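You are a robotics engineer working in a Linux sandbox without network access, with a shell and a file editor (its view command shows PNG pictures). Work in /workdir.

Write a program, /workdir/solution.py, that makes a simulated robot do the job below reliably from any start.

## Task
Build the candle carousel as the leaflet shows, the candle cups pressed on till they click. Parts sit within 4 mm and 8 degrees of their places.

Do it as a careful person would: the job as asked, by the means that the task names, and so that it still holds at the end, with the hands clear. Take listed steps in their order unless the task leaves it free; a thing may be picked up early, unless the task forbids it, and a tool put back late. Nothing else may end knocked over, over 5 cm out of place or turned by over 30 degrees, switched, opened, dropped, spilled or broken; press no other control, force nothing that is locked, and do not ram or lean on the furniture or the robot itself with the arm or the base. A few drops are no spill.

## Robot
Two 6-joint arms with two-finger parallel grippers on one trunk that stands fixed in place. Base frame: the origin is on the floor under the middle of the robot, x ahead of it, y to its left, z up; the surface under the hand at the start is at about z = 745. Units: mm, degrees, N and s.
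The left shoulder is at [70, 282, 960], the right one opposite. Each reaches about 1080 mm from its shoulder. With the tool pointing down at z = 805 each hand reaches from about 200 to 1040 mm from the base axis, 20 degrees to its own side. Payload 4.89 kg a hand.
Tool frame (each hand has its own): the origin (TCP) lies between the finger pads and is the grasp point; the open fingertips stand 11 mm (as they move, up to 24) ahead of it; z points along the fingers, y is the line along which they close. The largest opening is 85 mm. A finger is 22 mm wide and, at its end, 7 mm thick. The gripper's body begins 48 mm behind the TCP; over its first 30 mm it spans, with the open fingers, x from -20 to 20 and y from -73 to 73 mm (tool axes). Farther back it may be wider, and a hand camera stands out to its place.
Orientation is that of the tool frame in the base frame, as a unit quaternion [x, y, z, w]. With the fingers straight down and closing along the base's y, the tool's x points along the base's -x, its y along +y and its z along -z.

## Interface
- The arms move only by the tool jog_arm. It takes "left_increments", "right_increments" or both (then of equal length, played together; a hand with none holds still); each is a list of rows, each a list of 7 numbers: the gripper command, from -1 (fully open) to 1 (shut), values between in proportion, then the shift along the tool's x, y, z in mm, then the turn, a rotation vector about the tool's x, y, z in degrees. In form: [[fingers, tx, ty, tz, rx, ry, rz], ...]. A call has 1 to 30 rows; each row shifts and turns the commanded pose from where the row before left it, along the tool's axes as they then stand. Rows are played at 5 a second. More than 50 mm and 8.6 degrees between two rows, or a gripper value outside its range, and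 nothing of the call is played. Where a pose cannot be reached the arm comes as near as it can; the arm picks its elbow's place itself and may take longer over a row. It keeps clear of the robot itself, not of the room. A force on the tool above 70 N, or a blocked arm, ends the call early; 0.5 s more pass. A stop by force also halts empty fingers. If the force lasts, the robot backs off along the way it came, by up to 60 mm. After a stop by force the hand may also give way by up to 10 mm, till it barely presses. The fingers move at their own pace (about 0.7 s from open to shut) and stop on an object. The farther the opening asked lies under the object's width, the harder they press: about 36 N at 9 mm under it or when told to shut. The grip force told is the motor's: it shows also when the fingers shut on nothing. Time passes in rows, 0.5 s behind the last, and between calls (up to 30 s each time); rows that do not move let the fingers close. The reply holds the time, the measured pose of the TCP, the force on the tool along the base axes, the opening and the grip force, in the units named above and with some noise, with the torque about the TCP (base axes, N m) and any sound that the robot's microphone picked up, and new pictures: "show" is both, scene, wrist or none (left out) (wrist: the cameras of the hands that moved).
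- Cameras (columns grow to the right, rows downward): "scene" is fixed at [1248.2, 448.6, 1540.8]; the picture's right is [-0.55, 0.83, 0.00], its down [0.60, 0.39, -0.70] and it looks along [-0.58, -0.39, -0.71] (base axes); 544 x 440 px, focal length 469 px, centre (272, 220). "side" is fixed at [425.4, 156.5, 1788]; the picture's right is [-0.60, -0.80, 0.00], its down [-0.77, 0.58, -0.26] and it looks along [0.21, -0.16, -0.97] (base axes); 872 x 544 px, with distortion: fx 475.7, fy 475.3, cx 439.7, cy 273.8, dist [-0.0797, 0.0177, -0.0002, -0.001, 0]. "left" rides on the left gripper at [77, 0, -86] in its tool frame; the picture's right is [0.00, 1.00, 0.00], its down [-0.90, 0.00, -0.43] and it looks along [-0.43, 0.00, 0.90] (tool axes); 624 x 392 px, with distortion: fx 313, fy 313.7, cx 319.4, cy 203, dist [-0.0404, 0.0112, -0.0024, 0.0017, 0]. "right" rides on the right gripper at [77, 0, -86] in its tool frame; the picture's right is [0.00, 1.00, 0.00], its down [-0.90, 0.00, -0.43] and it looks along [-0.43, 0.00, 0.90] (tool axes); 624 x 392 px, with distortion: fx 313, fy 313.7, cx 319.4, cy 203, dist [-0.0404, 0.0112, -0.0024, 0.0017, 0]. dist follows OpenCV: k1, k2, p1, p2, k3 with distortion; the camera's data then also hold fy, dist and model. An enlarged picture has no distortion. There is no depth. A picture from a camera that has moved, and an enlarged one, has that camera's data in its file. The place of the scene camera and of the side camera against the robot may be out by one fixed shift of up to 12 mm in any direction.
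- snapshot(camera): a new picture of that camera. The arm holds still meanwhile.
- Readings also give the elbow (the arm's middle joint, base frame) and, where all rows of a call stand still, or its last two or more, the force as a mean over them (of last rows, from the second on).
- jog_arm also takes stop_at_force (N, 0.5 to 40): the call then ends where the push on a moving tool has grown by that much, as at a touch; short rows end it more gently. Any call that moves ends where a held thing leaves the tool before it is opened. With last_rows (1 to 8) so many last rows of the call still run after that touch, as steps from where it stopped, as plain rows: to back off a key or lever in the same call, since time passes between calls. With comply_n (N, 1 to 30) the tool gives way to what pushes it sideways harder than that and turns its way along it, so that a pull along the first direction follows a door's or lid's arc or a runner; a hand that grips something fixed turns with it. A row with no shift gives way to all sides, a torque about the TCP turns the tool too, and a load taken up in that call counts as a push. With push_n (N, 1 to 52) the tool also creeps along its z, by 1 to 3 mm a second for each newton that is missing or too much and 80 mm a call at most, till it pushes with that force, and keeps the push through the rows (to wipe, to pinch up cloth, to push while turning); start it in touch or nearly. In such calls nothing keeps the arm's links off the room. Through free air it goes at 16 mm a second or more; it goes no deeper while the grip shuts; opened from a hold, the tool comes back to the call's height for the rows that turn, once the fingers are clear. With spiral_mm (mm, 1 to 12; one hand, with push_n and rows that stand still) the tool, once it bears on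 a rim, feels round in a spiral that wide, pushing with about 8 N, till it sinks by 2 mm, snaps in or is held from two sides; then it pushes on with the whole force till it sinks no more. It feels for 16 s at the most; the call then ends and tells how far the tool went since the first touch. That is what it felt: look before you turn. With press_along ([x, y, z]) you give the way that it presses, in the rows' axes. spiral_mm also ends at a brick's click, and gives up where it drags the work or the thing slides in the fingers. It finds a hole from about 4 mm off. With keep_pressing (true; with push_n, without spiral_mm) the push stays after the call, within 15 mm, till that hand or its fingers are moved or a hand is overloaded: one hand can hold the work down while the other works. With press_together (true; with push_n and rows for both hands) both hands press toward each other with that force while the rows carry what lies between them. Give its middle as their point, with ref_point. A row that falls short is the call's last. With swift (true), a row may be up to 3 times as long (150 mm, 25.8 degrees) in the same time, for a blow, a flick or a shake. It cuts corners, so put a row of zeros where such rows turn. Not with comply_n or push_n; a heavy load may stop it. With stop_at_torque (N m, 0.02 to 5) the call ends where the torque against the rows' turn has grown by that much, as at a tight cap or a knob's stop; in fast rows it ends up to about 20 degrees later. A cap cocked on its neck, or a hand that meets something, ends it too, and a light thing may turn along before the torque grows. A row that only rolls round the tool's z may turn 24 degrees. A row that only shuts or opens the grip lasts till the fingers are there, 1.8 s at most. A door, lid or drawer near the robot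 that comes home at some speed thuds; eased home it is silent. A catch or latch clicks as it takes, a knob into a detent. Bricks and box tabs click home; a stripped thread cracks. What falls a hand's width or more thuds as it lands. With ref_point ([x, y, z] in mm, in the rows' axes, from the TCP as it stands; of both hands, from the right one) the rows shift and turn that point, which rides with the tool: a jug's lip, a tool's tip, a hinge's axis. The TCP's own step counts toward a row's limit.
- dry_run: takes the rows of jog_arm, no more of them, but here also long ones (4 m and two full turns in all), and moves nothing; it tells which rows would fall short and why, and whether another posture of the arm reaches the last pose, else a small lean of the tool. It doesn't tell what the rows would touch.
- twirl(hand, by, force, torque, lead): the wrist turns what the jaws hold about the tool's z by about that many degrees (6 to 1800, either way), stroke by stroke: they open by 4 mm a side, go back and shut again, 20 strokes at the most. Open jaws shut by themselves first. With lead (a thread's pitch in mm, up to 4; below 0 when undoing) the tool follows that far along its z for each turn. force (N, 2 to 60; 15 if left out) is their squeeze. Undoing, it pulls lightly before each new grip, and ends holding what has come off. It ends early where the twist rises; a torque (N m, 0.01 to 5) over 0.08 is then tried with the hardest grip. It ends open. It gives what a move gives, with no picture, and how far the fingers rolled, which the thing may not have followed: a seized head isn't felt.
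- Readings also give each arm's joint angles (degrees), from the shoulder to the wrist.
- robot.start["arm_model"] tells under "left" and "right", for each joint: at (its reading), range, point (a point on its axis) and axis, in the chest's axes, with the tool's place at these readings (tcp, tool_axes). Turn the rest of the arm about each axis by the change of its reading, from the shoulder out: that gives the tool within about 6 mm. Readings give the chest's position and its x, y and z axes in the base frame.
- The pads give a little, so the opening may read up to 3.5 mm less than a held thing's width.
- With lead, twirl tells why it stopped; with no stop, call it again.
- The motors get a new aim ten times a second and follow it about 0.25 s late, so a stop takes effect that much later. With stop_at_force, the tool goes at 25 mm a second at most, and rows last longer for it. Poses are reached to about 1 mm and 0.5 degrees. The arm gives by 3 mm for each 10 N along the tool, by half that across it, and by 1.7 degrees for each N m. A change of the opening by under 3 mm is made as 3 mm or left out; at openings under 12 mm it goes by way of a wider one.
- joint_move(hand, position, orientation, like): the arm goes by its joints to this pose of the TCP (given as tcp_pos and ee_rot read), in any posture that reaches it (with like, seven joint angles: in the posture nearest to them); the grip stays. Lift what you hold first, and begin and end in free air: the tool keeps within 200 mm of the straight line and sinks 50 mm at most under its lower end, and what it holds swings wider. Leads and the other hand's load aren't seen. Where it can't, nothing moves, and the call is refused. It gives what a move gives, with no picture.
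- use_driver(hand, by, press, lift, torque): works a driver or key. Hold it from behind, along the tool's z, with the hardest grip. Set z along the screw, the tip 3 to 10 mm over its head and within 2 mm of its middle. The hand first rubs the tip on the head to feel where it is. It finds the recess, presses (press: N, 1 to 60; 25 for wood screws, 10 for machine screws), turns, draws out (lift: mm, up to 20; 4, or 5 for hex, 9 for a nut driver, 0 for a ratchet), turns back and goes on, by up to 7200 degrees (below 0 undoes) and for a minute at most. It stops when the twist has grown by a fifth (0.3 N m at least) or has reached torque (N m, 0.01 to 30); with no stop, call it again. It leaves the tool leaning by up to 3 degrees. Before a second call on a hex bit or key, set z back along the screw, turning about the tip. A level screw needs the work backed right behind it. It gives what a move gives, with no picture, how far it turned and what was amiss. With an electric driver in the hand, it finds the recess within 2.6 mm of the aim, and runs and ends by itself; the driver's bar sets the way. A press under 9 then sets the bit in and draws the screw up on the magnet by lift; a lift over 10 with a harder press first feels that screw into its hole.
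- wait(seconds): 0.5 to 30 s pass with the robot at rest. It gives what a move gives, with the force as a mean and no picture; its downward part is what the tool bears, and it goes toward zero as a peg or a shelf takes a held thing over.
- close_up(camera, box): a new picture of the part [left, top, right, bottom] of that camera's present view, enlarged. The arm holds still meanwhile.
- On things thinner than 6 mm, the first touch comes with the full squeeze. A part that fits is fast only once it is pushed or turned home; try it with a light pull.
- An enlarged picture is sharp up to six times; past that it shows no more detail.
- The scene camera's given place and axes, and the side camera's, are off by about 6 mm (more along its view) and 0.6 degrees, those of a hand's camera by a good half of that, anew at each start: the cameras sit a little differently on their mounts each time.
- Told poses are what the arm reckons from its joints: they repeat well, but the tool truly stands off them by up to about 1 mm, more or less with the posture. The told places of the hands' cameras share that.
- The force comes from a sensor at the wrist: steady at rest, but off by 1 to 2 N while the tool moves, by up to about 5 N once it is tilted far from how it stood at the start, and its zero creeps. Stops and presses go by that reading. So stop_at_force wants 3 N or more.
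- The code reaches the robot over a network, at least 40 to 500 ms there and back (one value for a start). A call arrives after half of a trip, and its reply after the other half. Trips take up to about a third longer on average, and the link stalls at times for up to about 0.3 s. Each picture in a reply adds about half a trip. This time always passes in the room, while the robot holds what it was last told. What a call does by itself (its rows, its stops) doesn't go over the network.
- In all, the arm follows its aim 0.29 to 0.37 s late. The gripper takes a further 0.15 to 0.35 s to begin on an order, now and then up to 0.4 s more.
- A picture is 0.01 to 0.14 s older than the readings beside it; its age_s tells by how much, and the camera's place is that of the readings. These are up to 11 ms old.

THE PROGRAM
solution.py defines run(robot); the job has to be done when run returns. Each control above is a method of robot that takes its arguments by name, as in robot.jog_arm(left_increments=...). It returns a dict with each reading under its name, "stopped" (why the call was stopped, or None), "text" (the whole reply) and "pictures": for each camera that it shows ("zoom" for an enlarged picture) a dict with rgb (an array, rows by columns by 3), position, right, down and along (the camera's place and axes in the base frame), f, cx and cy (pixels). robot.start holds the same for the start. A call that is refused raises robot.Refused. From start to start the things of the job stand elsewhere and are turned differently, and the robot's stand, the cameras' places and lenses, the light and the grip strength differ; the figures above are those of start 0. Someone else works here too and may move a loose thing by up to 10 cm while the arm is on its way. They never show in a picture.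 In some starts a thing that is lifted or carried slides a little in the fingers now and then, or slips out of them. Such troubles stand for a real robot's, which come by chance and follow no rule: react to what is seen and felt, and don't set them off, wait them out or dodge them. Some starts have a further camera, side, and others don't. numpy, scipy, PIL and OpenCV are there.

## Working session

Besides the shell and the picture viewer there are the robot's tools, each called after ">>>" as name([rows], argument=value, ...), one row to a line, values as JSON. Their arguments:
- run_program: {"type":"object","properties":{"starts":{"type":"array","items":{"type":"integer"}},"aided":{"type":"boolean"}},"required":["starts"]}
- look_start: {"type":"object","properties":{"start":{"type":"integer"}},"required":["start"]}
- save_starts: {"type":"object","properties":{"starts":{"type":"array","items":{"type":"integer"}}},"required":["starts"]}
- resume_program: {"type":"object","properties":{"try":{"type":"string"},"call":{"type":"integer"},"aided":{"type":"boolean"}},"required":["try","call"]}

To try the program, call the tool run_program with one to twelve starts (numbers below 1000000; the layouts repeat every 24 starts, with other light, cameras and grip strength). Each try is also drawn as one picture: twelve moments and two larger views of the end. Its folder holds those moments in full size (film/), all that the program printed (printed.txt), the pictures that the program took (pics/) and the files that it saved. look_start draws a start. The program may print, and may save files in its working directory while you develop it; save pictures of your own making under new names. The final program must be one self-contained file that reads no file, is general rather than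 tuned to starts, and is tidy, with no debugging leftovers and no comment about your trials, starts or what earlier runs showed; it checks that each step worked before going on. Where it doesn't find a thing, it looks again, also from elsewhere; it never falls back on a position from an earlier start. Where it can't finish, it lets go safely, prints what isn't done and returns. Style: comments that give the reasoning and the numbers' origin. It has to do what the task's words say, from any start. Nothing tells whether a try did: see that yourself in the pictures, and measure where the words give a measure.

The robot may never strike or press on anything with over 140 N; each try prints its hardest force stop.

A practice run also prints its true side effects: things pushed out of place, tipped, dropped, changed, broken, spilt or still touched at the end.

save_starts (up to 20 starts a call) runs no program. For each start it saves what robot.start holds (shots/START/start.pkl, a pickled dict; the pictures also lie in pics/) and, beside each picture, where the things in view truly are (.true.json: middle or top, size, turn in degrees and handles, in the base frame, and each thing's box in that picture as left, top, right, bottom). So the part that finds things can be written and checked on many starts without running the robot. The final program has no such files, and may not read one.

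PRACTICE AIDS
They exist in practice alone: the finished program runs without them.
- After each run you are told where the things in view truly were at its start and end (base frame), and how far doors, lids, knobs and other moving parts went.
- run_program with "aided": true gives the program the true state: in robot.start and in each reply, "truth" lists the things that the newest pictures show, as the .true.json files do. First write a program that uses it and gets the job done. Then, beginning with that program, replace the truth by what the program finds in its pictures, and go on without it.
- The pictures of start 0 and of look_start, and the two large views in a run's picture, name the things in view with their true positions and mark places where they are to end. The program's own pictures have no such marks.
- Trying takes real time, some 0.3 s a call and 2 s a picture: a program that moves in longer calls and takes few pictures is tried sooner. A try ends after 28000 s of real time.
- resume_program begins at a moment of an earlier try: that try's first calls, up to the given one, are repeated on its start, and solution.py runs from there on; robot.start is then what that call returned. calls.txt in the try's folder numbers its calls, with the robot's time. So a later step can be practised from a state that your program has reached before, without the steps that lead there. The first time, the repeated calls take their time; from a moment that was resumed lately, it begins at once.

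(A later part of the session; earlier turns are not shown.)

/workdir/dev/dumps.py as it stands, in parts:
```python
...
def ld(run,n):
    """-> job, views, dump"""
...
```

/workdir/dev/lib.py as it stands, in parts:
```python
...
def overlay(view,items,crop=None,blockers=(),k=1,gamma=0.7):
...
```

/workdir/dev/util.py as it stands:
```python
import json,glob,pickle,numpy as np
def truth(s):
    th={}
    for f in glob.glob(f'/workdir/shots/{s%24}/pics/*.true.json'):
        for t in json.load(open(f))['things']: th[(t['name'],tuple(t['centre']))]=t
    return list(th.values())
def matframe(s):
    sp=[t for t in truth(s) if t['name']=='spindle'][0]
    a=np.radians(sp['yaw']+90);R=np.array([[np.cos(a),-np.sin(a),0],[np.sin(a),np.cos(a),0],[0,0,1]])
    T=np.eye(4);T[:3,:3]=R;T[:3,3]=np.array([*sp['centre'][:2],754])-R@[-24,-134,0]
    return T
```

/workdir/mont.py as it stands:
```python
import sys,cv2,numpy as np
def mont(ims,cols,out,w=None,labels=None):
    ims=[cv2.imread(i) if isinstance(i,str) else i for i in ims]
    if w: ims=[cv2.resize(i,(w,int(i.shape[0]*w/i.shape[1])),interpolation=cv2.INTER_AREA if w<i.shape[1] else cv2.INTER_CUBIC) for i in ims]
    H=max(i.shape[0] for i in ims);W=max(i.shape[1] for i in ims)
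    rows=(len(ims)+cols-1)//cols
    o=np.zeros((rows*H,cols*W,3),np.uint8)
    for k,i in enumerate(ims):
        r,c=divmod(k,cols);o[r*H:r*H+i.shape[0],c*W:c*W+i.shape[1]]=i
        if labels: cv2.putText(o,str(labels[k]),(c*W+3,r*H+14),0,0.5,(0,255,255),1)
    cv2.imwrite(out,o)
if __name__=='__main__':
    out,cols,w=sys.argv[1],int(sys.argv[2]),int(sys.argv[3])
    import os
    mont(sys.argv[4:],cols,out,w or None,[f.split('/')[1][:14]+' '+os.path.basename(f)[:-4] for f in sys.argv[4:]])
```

```bash
cd /workdir && cat src/i_plan.py
```

```text
# ---------------------------------------------------------------------------------------------
# Choosing a grasp that serves both to take a part and to put it somewhere.
# ---------------------------------------------------------------------------------------------

# The turns about its z axis that leave a part as it was; round parts are tried every 15 degrees.
SPINS = {kind: np.arange(0, 360, {**PEG_PERIOD, "vane": 360}.get(kind, 15)) for kind in KIT}
# The widest stretch of a round part that the pads can get at: its diameter, and from and to which height.
BANDS = {"cup": (21, 7.5, 21), "spindle": (5, 30, 137), "turntable": (18, 6, 23), "tree": (21.8, 12, 20),
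         "candle": (13.8, 1, 46), "hub": (19.8, 6, 23.5), "finial": (18, 0.7, 11)}
# Where else a part may be taken, the best place first.
OTHER_HEIGHTS = {"spindle": (10, 50, 125), "tree": (4, 30), "candle": (3, 44)}
BITE_SPOTS = {kind: np.outer([(low + high) / 2, *OTHER_HEIGHTS.get(kind, ())], Z)
              for kind, (_, low, high) in BANDS.items()}
BITE_SPOTS["vane"] = np.array([(0, 0, 7.5), (22, 0, 8), (48, 0, 8)])
STEEPEST = 80.0  # the tool's greatest tilt from upright; beyond it the wrist comes down to the table


class Grasp:
    """hold: the part's pose in the tool's frame. Grasps of a family differ only in where the pads lie."""

    def __init__(self, hold, width, opening, cost=0.0, family=0, rough=False):
        self.hold, self.width, self.opening, self.cost, self.family = hold, width, opening, cost, family
        self.pitch, self.rough = angle_between(hold[:3, 2], -Z), rough
        # Shut farther than this, the fingers are empty. The pads give by 3.5 mm; in a rough grasp a part may twist.
        self.narrowest = min(width - 3.7, 5.0 if rough else np.inf)


def grip_sites(kind):
    """Rows (frame with y along the line of closing, width, the points that pads can bear on, pitches)."""
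    if kind == "vane":  # The block's sides; its ends, with one fingertip just short of the blade; its top and bottom.
        return [(shift(7.5 * Z) @ turn(X, roll) @ turn(Z, yaw + side), width,
                 np.array(corners(np.arange(-x, x + 1), [0], np.arange(-z, z + 1))), range(-180, 180, 15))
                for roll, yaw, width, x, z in ((0, 0, 11.1, 7, 7), (0, 90, 15.1, 5, 7), (90, 0, 15, 7, 5))
                for side in (0, 180)]
    width, low, high = BANDS[kind]
    line = np.array(corners([0], [0], np.arange(low, high + 0.1)))
    if kind not in PEG_PERIOD:
        return [(np.eye(4), width, line, range(-90, 91, 15))]
    # A disc is taken by its boss, or by its 6 mm rim if it lies upside down.
    rim = np.array(corners(np.arange(-2, 3), [0], np.arange(-6, 7)))
    return [(np.eye(4), width, line, range(-45, 46, 15)),
            *((shift([40, 0, 3]) @ turn(Y, 90) @ turn(Z, side), 6, rim, [0]) for side in (-90, 90))]


def pad_places(points, width, patch, rot):
    """A few ways to lay the pads on a patch at one pitch, as (shift in the tool's frame, cost).

    The cost falls as the pads cover more. Besides the best way, there are those that
    give up some of it to keep the fingertips back from whatever the part lies on.
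    """
    tip, patch, points = fingertip(width), move(rot, patch), move(rot, points)
    shifts = np.array(corners(np.arange(-10 - patch[:, 0].max(), 10 - patch[:, 0].min()), [0],
                              tip - np.arange(patch[:, 2].min() + 2, patch[:, 2].max() + 12)))
    shifts = shifts[::len(shifts) // 1500 + 1]
    x, _, z = (patch + shifts[:, None]).transpose(2, 0, 1)
    covered = np.clip(np.minimum.reduce([11 - np.abs(x), tip - 0.5 - z, z - tip + 38]) / 3, 0, 1)
    size = covered.sum(1) ** (0.5 if len(patch) > 120 else 1)
    costs = 24 / np.clip(size, 1, 22) + 0.04 * np.abs(np.sum(covered * x, 1) / (covered.sum(1) + 1e-6))
    # Nothing that stands out beyond the patch may lie under a pad, and nothing may reach the palm.
    proud = points[np.abs(np.abs(points[:, 1]) - width / 2 - 8.5) < 8]
    x, _, z = (proud + shifts[:, None]).transpose(2, 0, 1)
    costs[np.any((np.abs(x) < 12) & (z < tip + 1), 1) | (size < 4.5)] = np.inf
    x, _, z = (points[::5] + shifts[:, None]).transpose(2, 0, 1)
    costs[np.any((np.abs(x) < 26) & (z < -40), 1)] = np.inf
    ahead = [side for side in move(rot, [X, -X, Z, -Z]) if side[2] > 0.1]
    # To stand up a part whose band is under 15 mm long, the fingers have to clear both its side and its foot.
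    if len(patch) < 15 and abs(rot[2, 2]) < 0.6:
        ahead += list(move(rot, [np.sign(rot[2, 0]) * X * share - Z for share in (0, 1)]))
    chosen = {int(np.argmin(costs - weight * shifts @ side))
              for side in ahead for weight in (0.01, 0.12, 0.25, 0.45, 0.65, 1)}
    return [(shifts[k], costs[k]) for k in sorted(chosen) if np.isfinite(costs[k])]


@functools.lru_cache(None)
def grasps(kind):
    """All grasps of a kind of part. At no pitch the fingers come straight down on it."""
    shape, found, family = SHAPES[kind], [], 0
    for frame, width, patch, pitches in grip_sites(kind):
        for pitch, spin in itertools.product(pitches, range(0, PEG_PERIOD.get(kind, 15), 15)):
            family += 1
            rot, own = turn(Y, 180 + pitch), inv(frame) @ turn(Z, spin)
            steep = 0.4 * min(abs(pitch) / 45, 1.5) ** 2
            for at, cost in pad_places(move(own, shape.points), width, patch, rot):
                hold = shift(at) @ rot @ own
                for opening in (round(width + 13), round(width + 7)):
                    if gripper(opening).distance(move(hold, shape.points)).min() > 1:
                        unseen = 0.6 * (move(hold, shape.middle)[0] > 18)  # A blade under the camera is out of view.
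                        found.append(Grasp(hold, width, opening, cost + steep + unseen, family))
    return found


def crowding(gaps, least=TIGHTEST):
    """The cost of working with so little room."""
    return np.where(gaps < least, np.inf, np.maximum(5.5 - gaps, 0) ** 2 / 10)


def bites(points, places):
    """For each place (x, z) of the fingertips: the least and the greatest y of the points between the pads,
    and how far the hold is from square, as the tangent of the friction angle that it needs.

    That angle is the slant of the line between the two contacts, or of a face that the rim of a pad comes down on.
    """
    x, y, z = points.T
    depth = np.minimum(11 - np.abs(x - places[:, :1]), places[:, 1:] - z)
    sides, contacts, slopes = [], [], []
    for sign in (-1, 1):
        inner, actual, outer = (np.where(depth > margin, sign * y, -99).max(1) for margin in (2, 0, -1.5))
        near = (depth > 0) & (sign * y > actual[:, None] - 0.7)
        contacts.append([[np.where(near, way * v, -99).max(1) for way in (1, -1)] for v in (x, z)])
        sides.append(sign * actual)
        slopes.append((outer - inner) / 3.5)
    apart = np.maximum(-(np.array(contacts[0]) + np.array(contacts[1])[:, ::-1]).min(1), 0)
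    width = sides[1] - sides[0]
    return *sides, np.where(width > 1, np.maximum(norm(apart.T) / np.maximum(width, 1), np.max(slopes, 0)), np.inf)


def rough_grasps(room, arm, part, random):
    """Grasps that take a part as it lies, by whatever corners the hand can get at. They serve only to move it."""
    toward, spots = heading(part.centre - arm.kin.shoulder), BITE_SPOTS[part.kind]
    points = move(part.pose, part.shape.points[::len(part.shape.points) // 1200 + 1])
    places = np.array(corners(np.arange(-8, 9, 4), np.arange(-2, 9, 2)))
    rows, tools = [], []
    for family, ((aside, tilt), yaw, spot) in enumerate(itertools.product(
            [(0, 0), *corners(range(0, 360, 45), (13, 27)), (0, 42)], range(0, 180, 15), spots)):
        frame = shift(move(part.pose, spot)) @ leaning(toward + aside, tilt, yaw + random.uniform(0, 15))
        local = move(inv(frame), points)
        low, high, slant = bites(local[np.abs(local[:, 0]) < 21], places)
        for k in np.flatnonzero((slant < 0.62) & (high - low < 64)):  # A candle may be taken by its two ends.
            width = high[k] - low[k]
            tip = frame @ shift([places[k, 0], (low[k] + high[k]) / 2, places[k, 1] - fingertip(width)])
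            cost = 4 + 4 * slant[k] + 0.05 * abs(places[k, 0]) + 0.15 * (8 - places[k, 1]) + norm(spot - spots[0]) / 15
            cost += max(width - 36, 0) / 5
            for side, slack in itertools.product((0, 180), (12, 6)):
                tools.append(tip @ turn(Z, side))
                rows.append((width, 2 * np.ceil((width + slack) / 2), cost, 2 * family + side // 180))
    widths, openings, costs, families = np.reshape(rows, (-1, 4)).T
    tools, gaps = np.reshape(tools, (-1, 4, 4)), (openings - widths) / 2
    near = np.vstack([move(thing.pose, thing.shape.points) for thing in room.things(part)])
    near = near[norm(near - part.centre) < 70][::3]
    good = room.elbow_room(arm, tools) > MARGIN
    for opening in np.unique(openings):
        for some in np.array_split(np.flatnonzero(good & (openings == opening)), 10):
            hand = fingers(int(opening))
            to_ground = room.ground.nearest(move_each(tools[some], hand.points[::3]), 6) + GROUND_GRACE
            to_things = hand.nearest(move_each(inv(tools[some]), np.vstack([near, points[::6]])), 6)
            gaps[some] = np.min([gaps[some], to_ground, to_things], 0)
    totals = np.where(good, costs + crowding(gaps), np.inf)
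    order = np.argsort(totals)[:np.isfinite(totals).sum()]
    best = order[np.sort(np.unique(families[order], return_index=True)[1])][:200]
    return [Grasp(inv(tools[k]) @ part.pose, widths[k], int(openings[k]), costs[k], -1 - families[k], rough=True)
            for k in best]


def squared(kind, hold, planned, width):
    """What has become of a rough hold: the pads' distance tells whether the part has twisted to lie flat on them."""
    closing, centre = hold[1, :3], move(hold, BITE_SPOTS[kind][0])
    frame, flat, *_ = min(grip_sites(kind),
                          key=lambda site: angle_between(site[0][:3, 1], closing) + 20 * abs(site[1] - width))
    if abs(width - planned) < abs(width - flat):
        return hold
    face = frame[:3, 1] if kind == "vane" else closing * [1, 1, 0]
    return shift(centre * [1, 0, 1]) @ swing(hold[:3, :3] @ face, Y) @ shift(-centre) @ hold


def strain(room, arm, tools):
    """What tool poses cost. An upright tool, a bent elbow and a wrist near its middle leave room for corrections."""
    q = arm.kin.solve(tools)[0]
    costs = (0.3 * (angle_between(tools[:, :3, 2], -Z) / 45) ** 2 + np.maximum(35 - q[:, 2], 0) / 20
             + np.maximum(np.abs(q[:, 4] - 90) - 50, 0) / 12
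             + 0.3 * np.abs(q[:, 5]) / 180 + np.maximum(np.abs(q[:, 5]) - 160, 0) / 10)
    return np.where(room.elbow_room(arm, tools) > MARGIN, costs + arm.shyness(tools), np.inf)


class Stance:
    """A tool pose with a part at a target, and the straight moves from there into free air, loaded and open."""

    def __init__(self, grasp, target, tool, lift, retreat):
        self.grasp, self.target, self.tool, self.lift, self.retreat = grasp, target, tool, lift, retreat

    def allows(self, room, arm, tool):
        """Whether a corrected pose is near enough to do without new planning. It isn't once the part has slid.

        Each degree moves the forearm by 5 mm, so its room is checked again.
        """
        change = offset(tool, self.tool)
        return norm(change[:3]) < 5 and np.degrees(norm(change[3:])) < 5 and room.elbow_room(arm, tool[None])[0] > 6


class Stances:
    """For each grasp, the tool poses that have a part at any of some targets, and their costs.

    Costs start from what is quick to tell and only rise, so the slow tests are run on the cheapest alone.
    """

    def __init__(self, room, arm, part, options, targets, penalties=0.0, drop=0.0, least=TIGHTEST):
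        """drop: from how high over the mat the part may be let go, where a finger would be under it."""
        self.room, self.arm, self.part, self.options, self.least = room, arm, part, options, least
        self.spins = len(SPINS[part.kind])
        # A part that has fallen into the carousel may have to come out from under a disc.
        self.slants = (0, 0.6, 2.5) if targets[0] is part.pose and room.from_axis(part.centre) < 110 else (0,)
        self.poses = np.array([t @ turn(Z, a) for t in targets for a in SPINS[part.kind]])
        self.hands = inv([grasp.hold for grasp in options])
        size = len(options), len(self.poses)
        self.raised, self.gaps, self.costs = np.zeros(size), np.full(size, -99.0), np.full(size, np.inf)
        for g, grasp in enumerate(options):
            ks = np.flatnonzero(angle_between(self.poses[:, :3, :3] @ self.hands[g, :3, 2], -Z) < STEEPEST)
            outline = move_each(self.tools(g, ks), gripper(grasp.opening).corners)
            lowest = outline[..., 2].min(1) - room.mat[2, 3]
            self.raised[g, ks] = up = np.clip(2 - lowest, 0, drop)
            # Nor may the hand hang below the table's edge, where its camera would see nothing.
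            gaps = np.minimum(room.ground.nearest(outline + up[:, None, None] * Z, 6), lowest + up + MAT_THICKNESS)
            self.gaps[g, ks] = np.minimum(gaps + GROUND_GRACE, (grasp.opening - grasp.width) / 2)
        pairs = np.argwhere(self.gaps >= least)
        for batch in np.array_split(pairs, len(pairs) // 5000 + 1):  # All at once, they may take a gigabyte.
            self.costs[tuple(batch.T)] = strain(room, arm, self.tools(*batch.T))
        self.costs += np.repeat(np.broadcast_to(penalties, len(targets)), self.spins) + self.raised / 4
        self.totals = self.costs + crowding(self.gaps, least)
        self.tested, self.found = np.zeros(size, bool), {}

    def tools(self, g, k):
        """The tool's poses with grasps g and the part at poses k."""
        tools = self.poses[k] @ self.hands[g]
        tools[..., 2, 3] += self.raised[g, k]
        return tools

    def settle(self, g):
        """The cheapest stance with one grasp if it has passed all tests; else runs the next test and gives None."""
        room, arm, part, grasp = self.room, self.arm, self.part, self.options[g]
        k = int(self.totals[g].argmin())
        if (g, k) in self.found:
            return self.found[g, k]
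        others = room.things(part)
        if not self.tested[g, k]:
            untested = np.isfinite(self.totals[g]) & ~self.tested[g]
            some = [i for i in np.argsort(self.totals[g]) if untested[i]][:10]
            self.tested[g, some] = True
            gap = room.gaps(arm, self.tools(g, some), grasp.opening, things=others)
        else:
            some, tool = k, self.tools(g, k)
            there = Thing(part.kind, part.shape, tool @ grasp.hold)
            touching = [thing for thing in others if there.touches(thing)]
            gap, outward = -99.0, unit((there.centre - room.base.centre) * [1, 1, 0])
            for slant in self.slants:
                if gap < self.least:
                    lift, gap = room.shaft(arm, tool, unit(Z + slant * outward), grasp.width, others,
                                           (part, grasp.hold), touching, self.least)
            retreat, open_gap = None, -99.0
            # Open fingers leave in the plane of their pads: as steeply as that allows, or else backward.
            for way, things in ((unit(Z - tool[2, 1] * tool[:3, 1]), others + [there]), (-tool[:3, 2], others)):
                if gap >= self.least > open_gap:
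                    retreat, open_gap = room.shaft(arm, tool, way, grasp.opening, things, least=self.least)
            gap = min(gap, open_gap)
            self.found[g, k] = Stance(grasp, k // self.spins, tool, lift, retreat)
        self.gaps[g, some] = np.minimum(self.gaps[g, some], gap)
        self.totals[g] = self.costs[g] + crowding(self.gaps[g], self.least)
        return None


def cheapest(ends, limit=np.inf):
    """The cost and the stances of the best grasp for all these ends of a move, or None if it is over the limit."""
    options = ends[0].options
    own, families = np.array([g.cost for g in options]), np.array([g.family for g in options])
    weary = np.zeros(len(options))
    for _ in range(700):
        totals = own + sum(end.totals.min(1) for end in ends)
        g = int(np.argmin(np.where(totals < limit, totals + weary, np.inf)))
        if not totals[g] < limit:
            break
        stances = list(itertools.takewhile(bool, (end.settle(g) for end in ends)))
        if len(stances) == len(ends):
            return totals[g], stances
        # A grasp that holds up is tested to the end. Like grasps fail alike, so other families get a turn first.
        weary[families == families[g]] += 0.03
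        weary[g] = max(weary[g] - 0.15, -0.5)
    return None


def plan_move(room, part, options, handicaps, *targets):
    """(arm, stance for taking, stance for putting) to get a part to one of the targets, or None."""
    best, limit = None, np.inf
    for arm, handicap in sorted(handicaps.items(), key=lambda item: item[1]):
        hopeful = np.isfinite(Stances(room, arm, part, options, [part.pose]).totals).any(1)
        some = list(itertools.compress(options, hopeful))
        result = some and cheapest([Stances(room, arm, part, some, [part.pose]),
                                    Stances(room, arm, part, some, *targets)], limit - handicap)
        if result:
            best, limit = (arm, *result[1]), result[0] + handicap
    return best


def lay_bys(room, part, rests, random):
    """Poses in which to put a part down on free spots of the mat for a new grasp, and their costs.

    The costs have some noise, so that a second go at a part doesn't repeat the first.
    """
    grid = move(room.mat, corners(np.arange(-120, 81, 20), np.arange(-380, 381, 20), [0]))
    taken = np.vstack([move(thing.pose, thing.shape.points[::7]) for thing in room.things(part)])
    free = np.array([norm(taken[:, :2] - spot[:2]).min() for spot in grid])
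    away = room.from_axis(grid)
    costs = (np.maximum(60 - free, 0) / 15 + np.abs(away - 220) / 200 + norm(grid - part.centre) / 250
             + np.maximum(150 - room.from_edge(grid), 0) / 40)
    footprint = norm(move(rests[0], part.shape.corners - part.shape.middle)[:, :2]).max()
    costs[(free < footprint + 8) | (away < 150)] = np.inf
    spots, poses, penalties = [], [], []
    while np.isfinite(costs).any() and len(spots) < 8:
        spots.append((grid[costs.argmin()], costs.min()))
        costs[norm(grid - spots[-1][0]) < 70] = np.inf
    for (spot, cost), (rank, rest) in itertools.product(spots, enumerate(rests)):
        lowest = move(rest, part.shape.corners)[:, 2].min()
        lying = shift(-move(rest, part.shape.middle) * [1, 1, 0] - lowest * Z) @ rest
        for yaw in np.arange(0, 360, 30) if part.kind in (*PEG_PERIOD, "vane") or rest[2, 2] < 1 else [0]:
            t = shift(spot) @ turn(Z, yaw) @ lying
            # The next grasp comes from the top, which had best lean toward the robot. A vane's leans to its left.
            top = np.cross(Z, t[:3, 0]) if part.kind == "vane" else t[:3, 2]
            poses.append(t)
            penalties.append(cost + 0.7 * rank + 1 + np.dot(top[:2], unit(spot[:2])) + random.uniform(0, 0.5))
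    return poses, penalties


def shove_merit(room, part, points, stroke):
    """The room that a part gains by a stroke, less what stands in its way. 2 mm up, it is clear of what bears it."""
    slid = points + 2 * Z + np.linspace(0, 1, 9)[:, None, None] * stroke
    gaps = [thing.shape.nearest(move(inv(thing.pose), slid), 20) for thing in room.things(part)]
    gaps = np.min([*gaps, room.leaflet.nearest(slid, 20), room.ground.nearest(slid, 20) + 18], 0)
    end = part.centre + stroke
    freedom = np.minimum([room.from_axis(end), room.from_edge(end), *room.leaflet.distance(end[None])], [130, 120, 80])
    return gaps[-1] + 4 * min(gaps.min() - min(gaps[0], 0), 0) + freedom.sum() / 3


def plan_shove(room, arms, part, random):
    """(arm, tool pose, way in, stroke) for the shut fingertips to push a part toward open ground, or None."""
    others, points = room.things(part), move(part.pose, part.shape.points[::len(part.shape.points) // 500 + 1])
    taken = np.vstack([move(thing.pose, thing.shape.points[::3]) for thing in others])
    taken = taken[norm(taken - part.centre) < part.shape.radius + 110]
    strokes = [ring(length, a) for length, a in corners((20, 35, 50), range(0, 360, 20))]
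    strokes.sort(key=lambda stroke: random.uniform(0, 5) - shove_merit(room, part, points, stroke))
    for stroke, arm in itertools.product(strokes[:30], arms):
        ahead = (points - part.centre) @ unit(stroke)
        back = points[np.argmin(ahead + norm(points - part.centre - np.outer(ahead, unit(stroke))))]
        # Hands at random, upright or leaning, with their tips just behind the part and deep enough to catch it.
        draws = random.uniform((-18, -7, -6, 0, -10, 0), (-8, 7, 1, 360, 60, 360), (600, 6))
        frame = shift(back) @ turn(Z, heading(stroke))
        tools = np.array([frame @ shift(tip) @ leaning(azimuth, max(tilt, 0), yaw)
                          for *tip, azimuth, tilt, yaw in draws]) @ shift(-fingertip(0) * Z)
        tools = tools[np.argsort(tools[:, 2, 3] * 0.2 + tools[:, 2, 2] + np.abs(draws[:, 1]) / 10)]
        for share, near in ((0, np.vstack([taken, points])), (1, taken), (0.5, taken)):
            moved = shift(share * stroke) @ tools
            free = fingers(0).nearest(move_each(inv(moved), near), 2) > TIGHTEST
            tips = move_each(moved, fingers(0).corners)
            free &= np.minimum(room.ground.nearest(tips, 2) + GROUND_GRACE, room.leaflet.nearest(tips, 2)) > TIGHTEST
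            tools = tools[free & (room.elbow_room(arm, moved) > MARGIN)]
        for tool in tools[:12]:
            path = np.array([shift(share * stroke) @ tool for share in np.linspace(0, 1, 11)])
            if room.gaps(arm, path, 0, things=others).min() >= TIGHTEST:
                way, gap = room.shaft(arm, tool, -tool[:3, 2], 0, room.things())
                if gap >= TIGHTEST:
                    return arm, tool, way, stroke
    return None
```

```bash
cd /workdir && sed -n '/d082/,/d087/p' runs/031_start1344/log.txt | cut -c1-220; echo; sed -n '/d076/,/d081/p' runs/031_start1351/log.txt | cut -c1-220; cd dev; export OMP_NUM_THREADS=1 OPENBLAS_NUM_THREADS=1; cat lib.py | head -60; cat > /tmp/a.py <<'E'
from dumps import *
ims=[]
for run,ns in (('031_start1344',(84,86)),('031_start1351',(78,80))):
    for n in ns:
        j,v,D=ld(run,n);a=j.active;p,h=a.held
        ims+=[overlay(v[0],[]),overlay(v[0],[(p.shape,v[0].tool@h)],blockers=())]
cv2.imwrite('/workdir/tmp/a.png',np.vstack([np.hstack([cv2.resize(i,(468,294)) for i in ims[k:k+4]]) for k in (0,4)]))
E
PYTHONPATH=. python3 /tmp/a.py
```

```text
 1024  143  > fetch vane d082 call 564
 1034  144   review d083 3 gone [] new [] moved [] missing {}
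 1034  144   NO PLAN vane[ 961 -178  751]t29 4 0.3s
 1034  147   plan vane[ 961 -178  751]t29 right ROUGH close [ 0.9 -0.4 -0. ] dir [ 0.3  0.6 -0.7] cost 5.8 tip [-0.6 -1.2  9. ] w 18.5 32 tilts 13 14 target 3 of 384 0.8s
 1050  147   creep 6 True off [ 0.6  0.2 -0.3 -0.   0.2  0.1] F [-1.  -0.5 -0.4] w 32.5
 1056  148   hold [ 0.4 -0.3  0.4  0.2 -0.1  0.5] sup 0.22 w 15.1 d084
 1056  148  > put_down d085 call 578
 1066  149   hold [ 0.1 -0.3  0.2  0.  -0.1  0.7] sup 0.31 w 15.1 d086
 1069  149   creep 5 False off [-0.4 -0.7  3.  -0.3 -0.5 -0.2] F [-0.8 -0.5  0.1] w 15.1
 1075  149  > fetch vane d087 call 584

 1054  136  > fetch vane d076 call 544
 1067  136   review d077 3 gone [] new [] moved [] missing {}
 1067  137   NO PLAN vane[ 920 -172  759]t31 4 0.7s
 1067  141   plan vane[ 920 -172  759]t31 right ROUGH close [-0.   0.9  0.5] dir [ 0.2  0.5 -0.9] cost 4.4 tip [9.4 3.1 2. ] w 17.0 30 tilts 0 4 target 2 of 384 1.8s
 1083  141   creep 6 True off [-0.2  0.1  0.5 -0.  -0.3  0.1] F [ 0.1 -0.3 -0.3] w 30.5
 1090  142   hold [ 0.5  0.   0.4 -0.5 -0.  -0.8] sup 0.19 w 15.6 d078
 1090  142  > put_down d079 call 558
 1098  143   hold [ 0.1  0.   0.  -0.2 -0.1 -0.3] sup 0.19 w 15.6 d080
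 1102  143   creep 4 True off [ 0.  -0.2 -0.   0.4 -0.1  0.1] F [ 1.3 -0.4  1.6] w 15.6
 1108  143  > fetch vane d081 call 565
import sys,os,pickle,glob,time
sys.path.insert(0,'/workdir');sys.path.insert(0,'/workdir/dev')
for _f in sorted(glob.glob('/workdir/src/*.py')):
    exec(compile(open(_f).read(),_f,'exec'),globals())
from mont import mont
from util import truth,matframe
np.set_printoptions(precision=2,suppress=True,linewidth=170)
def overlay(view,items,crop=None,blockers=(),k=1,gamma=0.7):
    im=(255*(view.rgb[...,::-1]/255.)**gamma).astype(np.uint8)
    if k!=1: im=cv2.resize(im,None,fx=k,fy=k,interpolation=cv2.INTER_CUBIC)
    im=np.ascontiguousarray(im)
    for shape,t in items:
        e,w=visible_edges(shape,t,view,blockers)
        if not len(e): continue
        a=view.project(move(t,e[:,:3]-0.3*e[:,3:6]));b=view.project(move(t,e[:,:3]+0.3*e[:,3:6]))
        for p,q,ww in zip(a,b,w):
            cv2.line(im,tuple((((p+.5)*k-.5)*16).astype(int).tolist()),tuple((((q+.5)*k-.5)*16).astype(int).tolist()),(0,255,255) if ww==1 else (255,0,255),1,cv2.LINE_AA,4)
    return im
def undist(p):
    if p.get('dist') is None or not np.any(p['dist']): return p
    K=np.array([[p['f'],0,p['cx']],[0,p.get('fy',p['f']),p['cy']],[0,0,1.]]);K2=K.copy();K2[1,1]=p['f']
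    return {**p,'rgb':cv2.undistort(p['rgb'],K,np.array(p['dist']),None,K2),'dist':None}
def mkview(d):
    c=d['told'];v=View(dict(rgb=d['rgb'],position=c[:3,3],right=c[:3,0],down=c[:3,1],along=c[:3,2],f=d['f'],cx=d['centre'][0],cy=d['centre'][1]));v.camera=d['camera'];return v
def getshape(k): return BASE if k=='base' else SHAPES[k]
def unpack(x):
    if isinstance(x,dict) and 'rgb' in x:
        v=mkview(x);v.tool=x['tool'];v.blockers=[(fingers(round(x.get('opening',0))),v.tool)] if v.tool is not None else [];return v
    if isinstance(x,list): return [unpack(y) for y in x]
    return x
def load(run): return {k:unpack(v) for k,v in pickle.load(open(glob.glob(f'/workdir/runs/*{run}/dump.pkl')[-1],'rb')).items()}
def recal(D):
    for h in ('left','right'):
        if ('cal',h) in D:
            vs,own,m,b=D['cal',h]
            for v in vs: v.camera=v.told
            m1,b1=fit_mount(D['mat']@BASE_ON_MAT,3,vs)
            for v in D['leaf']+sum(D['tiles'],[]):
                if np.allclose(v.told@m,v.camera,atol=1e-6): v.camera=v.told@m1
            D['cal',h]=(vs,own,m1,b1);D['base']=b1
    return D
KIND={'chime candle':'candle','fir tree':'tree','fan hub':'hub','fan vane':'vane','finial':'finial','spindle':'spindle','turntable':'turntable'}
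RUNS=[96,100,102,106,110,111,113,114,117]
def scene(s):
    D=recal(load(f'start{s}'));vs=sum(D['tiles'],[]);T=matframe(s)
    mat=shift([*D['base'][:2,3],754.4])@turn(Z,heading(T[:3,0]))@inv(BASE_ON_MAT)
    room=Room([],mat);room.parts.append(Thing('base',BASE,D['base']));room.leaflet=find_leaflet(D['leaf'],mat)
    for h in ('left','right'):
        if ('cal',h) in D:
            tint=mat_tint(D['cal',h][0],mat,room.blockers())
            for v in vs+D['cal',h][0]:
                if np.allclose(v.told@D['cal',h][2],v.camera,atol=1e-6): v.tint=tint
    return room,vs,D
def tcentre(kind,t): return move(t,SHAPES[kind].middle-[0,0,3*(kind=='candle')])
def compare(s,found):
    tr=truth(s);out=[]
    for o in tr:
        k=KIND[o['name']];c=[f for f in found if f.kind==k];f=min(c,key=lambda f:norm(tcentre(k,f.pose)-o['centre']),default=None)
        d=norm(tcentre(k,f.pose)-o['centre']) if f is not None else 999
        if d>10: out.append(f"MISSING {k} {o['centre']} tilt {o['tilt']}");continueTraceback (most recent call last):
  File "/tmp/a.py", line 1, in <module>
    from dumps import *
  File "/workdir/dev/dumps.py", line 1, in <module>
    from lib import *
  File "/workdir/dev/lib.py", line 4, in <module>
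    exec(compile(open(_f).read(),_f,'exec'),globals())
    ~~~~^^^^^^^^^^^^^^^^^^^^^^^^^^^^^^^^^^^^^^^^^^^^^^
  File "/workdir/src/a_base.py", line 4, in <module>
    import cv2
ModuleNotFoundError: No module named 'cv2'
```

View /workdir/tmp/a.png

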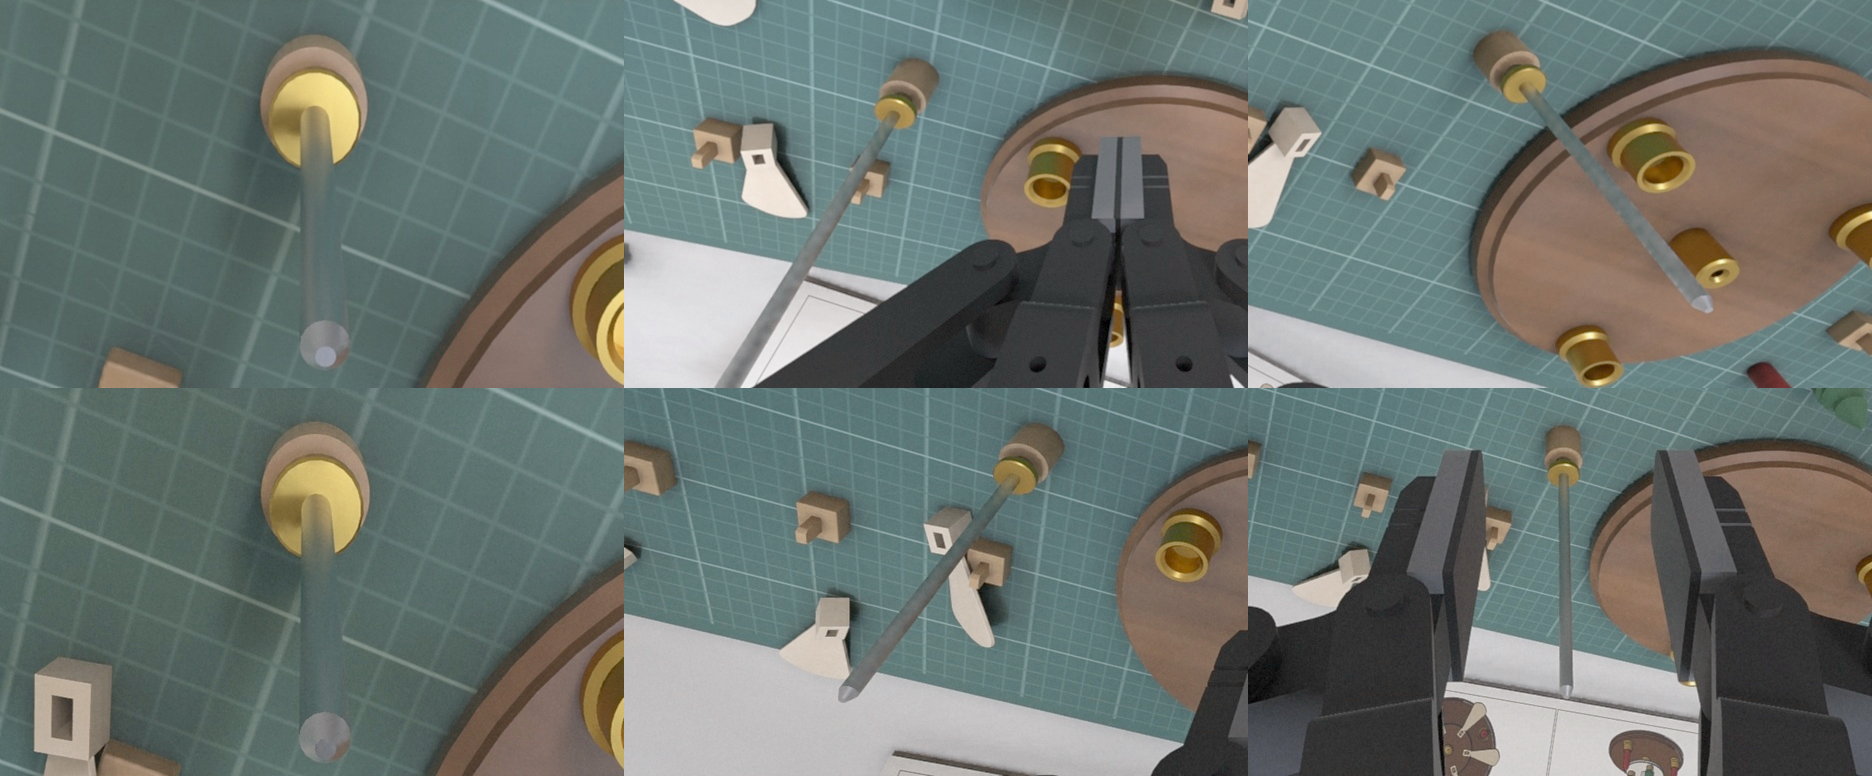

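```bash
cd /workdir/dev; echo $PYTHONPATH; export OMP_NUM_THREADS=1 OPENBLAS_NUM_THREADS=1; PYTHONPATH=.:$PYTHONPATH python3 /tmp/a.py; ls -la ../tmp/a.png
```

```text
-rw-r--r-- 1 agent agent 1444821 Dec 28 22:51 ../tmp/a.png
```

View /workdir/tmp/a.png

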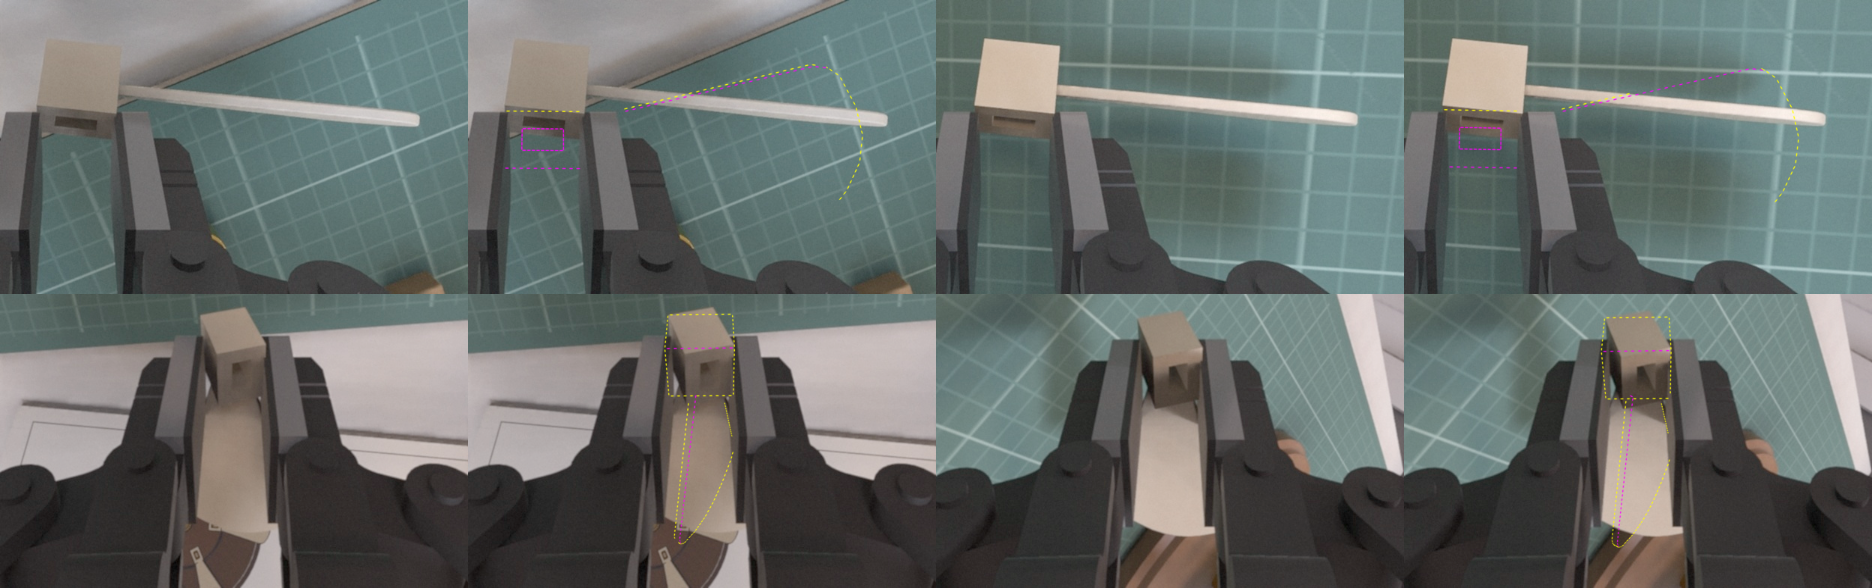

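```bash
cd /workdir; cat runs/030_start322/pics/835_zoom.json; echo; sed -n '510,522p' runs/030_start322/calls.txt | cut -c1-150; tail -22 runs/030_start322/calls.txt | cut -c1-120; tail -30 runs/030_start322/log.txt | cut -c1-150; sed -n 1,140p src/e_arm.py
```

```text
{"position": [606.9, -152.7, 966.8], "right": [-0.4371, 0.8994, 0.0049], "down": [0.7335, 0.3533, 0.5805], "along": [0.5204, 0.2573, -0.8142], "f": 1225.0, "cx": 316.1, "cy": -82.1, "age_s": 0.04}
510 996.0 s jog_arm
511 998.6 s jog_arm
512 1000.6 s jog_arm
513 1002.6 s jog_arm
514 1005.1 s jog_arm
515 1007.7 s jog_arm
516 1008.0 s close_up
517 1009.6 s jog_arm
518 1009.9 s close_up
519 1014.9 s jog_arm
520 1017.1 s jog_arm
521 1019.7 s jog_arm
522 1020.0 s close_up
757 1532.3 s jog_arm
758 1534.9 s jog_arm
759 1536.9 s jog_arm
760 1539.2 s jog_arm
761 1541.8 s jog_arm
762 1542.1 s close_up
763 1543.8 s jog_arm
764 1544.1 s close_up
765 1550.3 s jog_arm
766 1550.6 s close_up
767 1552.6 s jog_arm
768 1552.9 s close_up
769 1554.6 s jog_arm
770 1554.9 s close_up
771 1557.5 s jog_arm
772 1557.9 s close_up
773 1571.0 s jog_arm
774 1571.3 s close_up
775 1574.0 s jog_arm
776 1574.3 s close_up
777 1579.0 s jog_arm
778 1581.0 s jog_arm
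 1508  199  > insert right d102 call 749
 1517  204   follow hub True [-0.2 -0.3 -0.1  0.4 -0.2  0.1] yaw -30 
 1525  205   hold [0.  0.  0.1 0.1 0.1 0. ] sup 0.76 w 18.0 d103
 1525  209   follow hub True [ 0.   0.   0.1 -0.  -0.1 -0. ] yaw -30 
 1532  209   creep 6 True off [ 0.  -0.3 -0.1 -0.1  0.1 -0.2] F [ 0.  -0.7  0. ] w 18.0
 1535  209   creep 5 False off [ 0.9  0.4  4.7 -0.1  0.1 -0.2] F [ 0.4 -1.   1.3] w 18.0
 1544  214   follow hub True [ 0.8  0.4 -0.2  0.  -0.1  0.1] yaw -30 
 1544  214   sits finial True [ 0.1  0.2 -0.4][ 0.4 -0.2  3.7]
 1544  214   verified finial[810 -14 933]t0
 1544  214  > inspect 
 1558  215   follow base True [-1.1 -0.4  0.  -0.   0.   0.1] yaw 0 
 1558  219   follow turntable True [-0.2 -0.7 -0.3  1.3  1.1 -0.4] yaw 58 
 1558  223   follow hub True [  0.7   0.2   0.1   0.1   0.5 -60.1] yaw -90 
 1558  223   sits finial True [-0.3  0.7 -0.3][1.4 0.2 4.9]
 1558  223   sits vane True [-0.4 -0.   0.5][-0.8  2.8 -0.2]
 1558  224   sits vane True [-0.5  0.2  0.6][-0.1  2.6 -0. ]
 1558  224   sits vane True [-0.6 -0.1  0.5][ 0.1  3.6 -0.2]
 1558  224   sits vane True [-0.3  0.   0.4][-0.5  3.6 -0.1]
 1558  225   sits vane True [-0.4 -0.3  0.1][-0.5  3.3  0.2]
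 1558  225   sits vane True [-0.4  0.   0. ][ 0.2  3.8 -0.3]
 1558  225   sits candle True [-2.3 -0.6 -1.9][-0.5  2.5 -0.9]
 1558  226   sits candle True [-0.9  0.8 -0.4][ 0.9  2.  -2.5]
 1574  226   follow cup True [ 0.5  0.3  0.3 -0.1 -0.1  0. ] yaw 0 
 1574  226   sits candle True [-0.1  0.2  0.7][ 0.4  0.2 -0. ]
 1574  226   verified candle[770 -75 812]t0
 1574  227   sits tree True [-0.2  0.9  0.7][ 1.2 -0.9  0. ]
 1574  227   sits tree True [-0.1 -0.1  0.1][-0.1  0.5  0.1]
 1574  228   sits tree True [ 0.2 -0.3  0.8][-1.2 -0.5  4.9]
 1574  228  > finish 
 1581  228  END real 2644 MB 564


# ---------------------------------------------------------------------------------------------
# One arm with its gripper and camera.
# ---------------------------------------------------------------------------------------------

BALL = 60.0  # the radius of the balls that stand for the arm's links: that of the forearm's housings


class Kinematics:
    """One arm's joint angles for tool poses, in closed form, from the robot's own arm model.

    The arm swings about an upright axis; shoulder, elbow and first wrist joint work in one
    upright plane; the last two wrist axes cross in the wrist's centre. Only the posture that the
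    arm starts in (elbow up, wrist not flipped) is used.
    """

    def __init__(self, model, chest):
        joints = [0, 1, 3, 4, 5, 6]
        self.at = np.array(model["at"])[joints]
        self.limits = np.array(model["range"])[joints]
        p = move(chest, np.array(model["point"])[joints])
        a = np.array(model["axis"])[joints] @ chest[:3, :3].T
        tool = chest @ pose(np.array(model["tool_axes"]).T, model["tcp"])
        wrist = p[5] + np.dot(p[4] - p[5], a[5]) * a[5]
        self.shoulder = np.array([p[0, 0], p[0, 1], p[1, 2]])
        self.hand = norm(tool[:3, 3] - wrist)
        self.aside = np.dot(wrist - p[0], a[1])
        self.upper = norm(np.cross(p[2] - p[1], a[1]))
        self.fore = norm(np.cross(p[3] - p[2], a[1]))
        self.link = abs(np.dot(wrist - p[3], a[4]))
        self.signs = np.array([np.sign(a[0, 2]), 1, 1, 1, np.sign(np.dot(a[4], np.cross(a[1], Z))),
                               -np.sign(np.dot(a[5], tool[:3, 2]))])
        self.zero = np.zeros(6)
        self.zero = self.at - self.solve(tool[None])[0][0]

    def solve(self, tools):
        """Joint angles (nan where out of reach) and the centres of balls that cover forearm and wrist."""
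        z, x = tools[:, :3, 2], tools[:, :3, 0]
        wrist = tools[:, :3, 3] - self.hand * z
        v = wrist - self.shoulder
        v[norm(v[:, :2]) < 260] = np.nan  # Nearer than this, the arm has to swing too fast to follow.
        with np.errstate(invalid="ignore"):
            azimuth = heading(v) - np.degrees(np.arcsin(self.aside / norm(v[:, :2])))
            out, side = ring(1, azimuth), ring(1, azimuth + 90)
            link = unit(np.cross(z, side))
            joint = wrist - self.link * link
            r, h = np.sum((joint - self.shoulder) * out, 1), joint[:, 2] - self.shoulder[2]
            bend = np.arccos((r * r + h * h - self.upper ** 2 - self.fore ** 2) / (2 * self.upper * self.fore))
        lean = np.arctan2(r, h) - np.arctan2(self.fore * np.sin(bend), self.upper + self.fore * np.cos(bend))
        pitch = np.arctan2(link[:, 2], np.sum(link * out, 1))
        yaw = np.arcsin(np.clip(np.sum(z * side, 1), -1, 1))
        roll = np.arctan2(np.sum(np.cross(link, x) * z, 1), -np.sum(link * x, 1))
        q = np.column_stack([azimuth, np.degrees([lean, bend, lean + bend + pitch, yaw, roll]).T])
        q = q * self.signs + self.zero
        q[:, 5] = wrap(q[:, 5])
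        # The forearm runs 127 mm to one side of the wrist, and so 7 mm short of the shoulder's plane.
        outer = -np.sign(self.aside) * side
        elbow = self.shoulder + self.upper * (np.sin(lean)[:, None] * out + np.cos(lean)[:, None] * Z) - 7 * outer
        balls = [elbow + k * (joint + 127 * outer - elbow) for k in np.linspace(0, 1, 9)]
        balls += [joint + 65 * outer, joint, wrist - 50 * link, wrist]
        return q, np.stack(balls, 1)

    def usable(self, q):
        """Inside the joints' ranges, with the elbow not quite stretched and the wrist not folded."""
        with np.errstate(invalid="ignore"):
            return (np.all((q > self.limits[:, 0] + 3) & (q < self.limits[:, 1] - 3), 1) & (q[:, 2] > 12)
                    & (q[:, 3] > 5) & (np.abs(q[:, 4] - 90) < 72))

    def glide(self, a, b):
        """A straight move in small steps, without a. The last joint turns evenly, so it stays in its range."""
        first, last = self.solve(np.array([a, b]))[0][:, 5]
        turning = abs(last - first) + angle_between(a[:3, 2], b[:3, 2])
        run = b[:3, 3] - a[:3, 3]
        count = int(np.ceil(max(norm(run) / 13, np.nan_to_num(turning) / 3.5, 1)))
        parts = np.arange(1, count + 1) / count
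        path = np.array([pose((swing(a[:3, 2], a[:3, 2] + k * (b[:3, 2] - a[:3, 2])) @ a)[:3, :3], a[:3, 3] + k * run)
                         for k in parts])
        rolls = self.signs[5] * (self.solve(path)[0][:, 5] - first - parts * (last - first))
        return [t @ turn(Z, roll) for t, roll in zip(path, np.nan_to_num(rolls))]


DOWN = pose(np.diag([-1.0, 1.0, -1.0]))  # fingers down, the camera on the robot's side
# The hand camera in the tool's frame, as the robot's description gives it.
CAMERA = pose(np.column_stack([Y, np.cross(unit([-0.431, 0, 0.902]), Y), unit([-0.431, 0, 0.902])]), [77, 0, -86])


def between(a, b, step=40.0, angle=8.0):
    """The poses of a straight, evenly turning move from a to b, without a."""
    spin = rotvec(b[:3, :3] @ a[:3, :3].T)
    run = b[:3, 3] - a[:3, 3]
    n = int(max(1, np.ceil(norm(run) / step), np.ceil(np.degrees(norm(spin)) / angle)))
    return [pose(cv2.Rodrigues(spin * k / n)[0] @ a[:3, :3], a[:3, 3] + run * k / n) for k in range(1, n + 1)]


def thinned(start, path, stride):
    """As few of a path's poses as keep each row within `stride` mm and 8.3 degrees (the robot allows 50 and 8.6)."""
    rows = [start]
    for here, ahead in zip(path, path[1:]):
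        step = offset(ahead, rows[-1])
        if norm(step[:3]) > stride or np.degrees(norm(step[3:])) > 8.3:
            rows += between(rows[-1], here, stride, 8.3)
    return rows[1:] + between(rows[-1], path[-1], stride, 8.3)


def leaning(azimuth, tilt, yaw):
    """The tool pointing down, turned by `yaw` and then tipped by `tilt` toward a compass direction."""
    return turn(ring(1, azimuth - 90), tilt) @ turn(Z, yaw) @ DOWN


def zoom_box(camera, lens, points, margin=1.15):
    """The part of a camera's picture that holds these points; at least a sixth, which is still sharp."""
    q = move(inv(camera), points)
    uv = [lens["cx"], lens["cy"]] + lens["f"] * q[:, :2] / np.maximum(q[:, 2:], 1)
    size = np.array(lens["rgb"].shape[1::-1], float)
    low, high = np.clip(uv.min(0), 0, size), np.clip(uv.max(0), 0, size)
    half = size / 2 * np.clip(np.max(margin * (high - low) / size), 1 / 6, 1)
    middle = np.clip((low + high) / 2, half, size - half)
    return [int(round(v)) for v in (*(middle - half), *(middle + half))]


class Setback(Exception):
    """Something went otherwise than planned. near: where a part may have gone astray."""

    def __init__(self, text, near=None):
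        super().__init__(text)
        self.near = near


class Arm:
    def __init__(self, robot, name):
        self.robot, self.name = robot, name
        start = robot.start
        chest = pose(np.array(start["chest axes"]).T, start["chest position"])
        self.kin = Kinematics(start["arm_model"][name], chest)
        self.lens = start["pictures"][name]
        self.mount = np.eye(4)  # how the camera truly sits, against how it is told to
        self.bias = np.zeros(3)  # added to this arm's told places, so that both arms agree on where things are
        self.tint = np.zeros(3)
        self.read(start)
```

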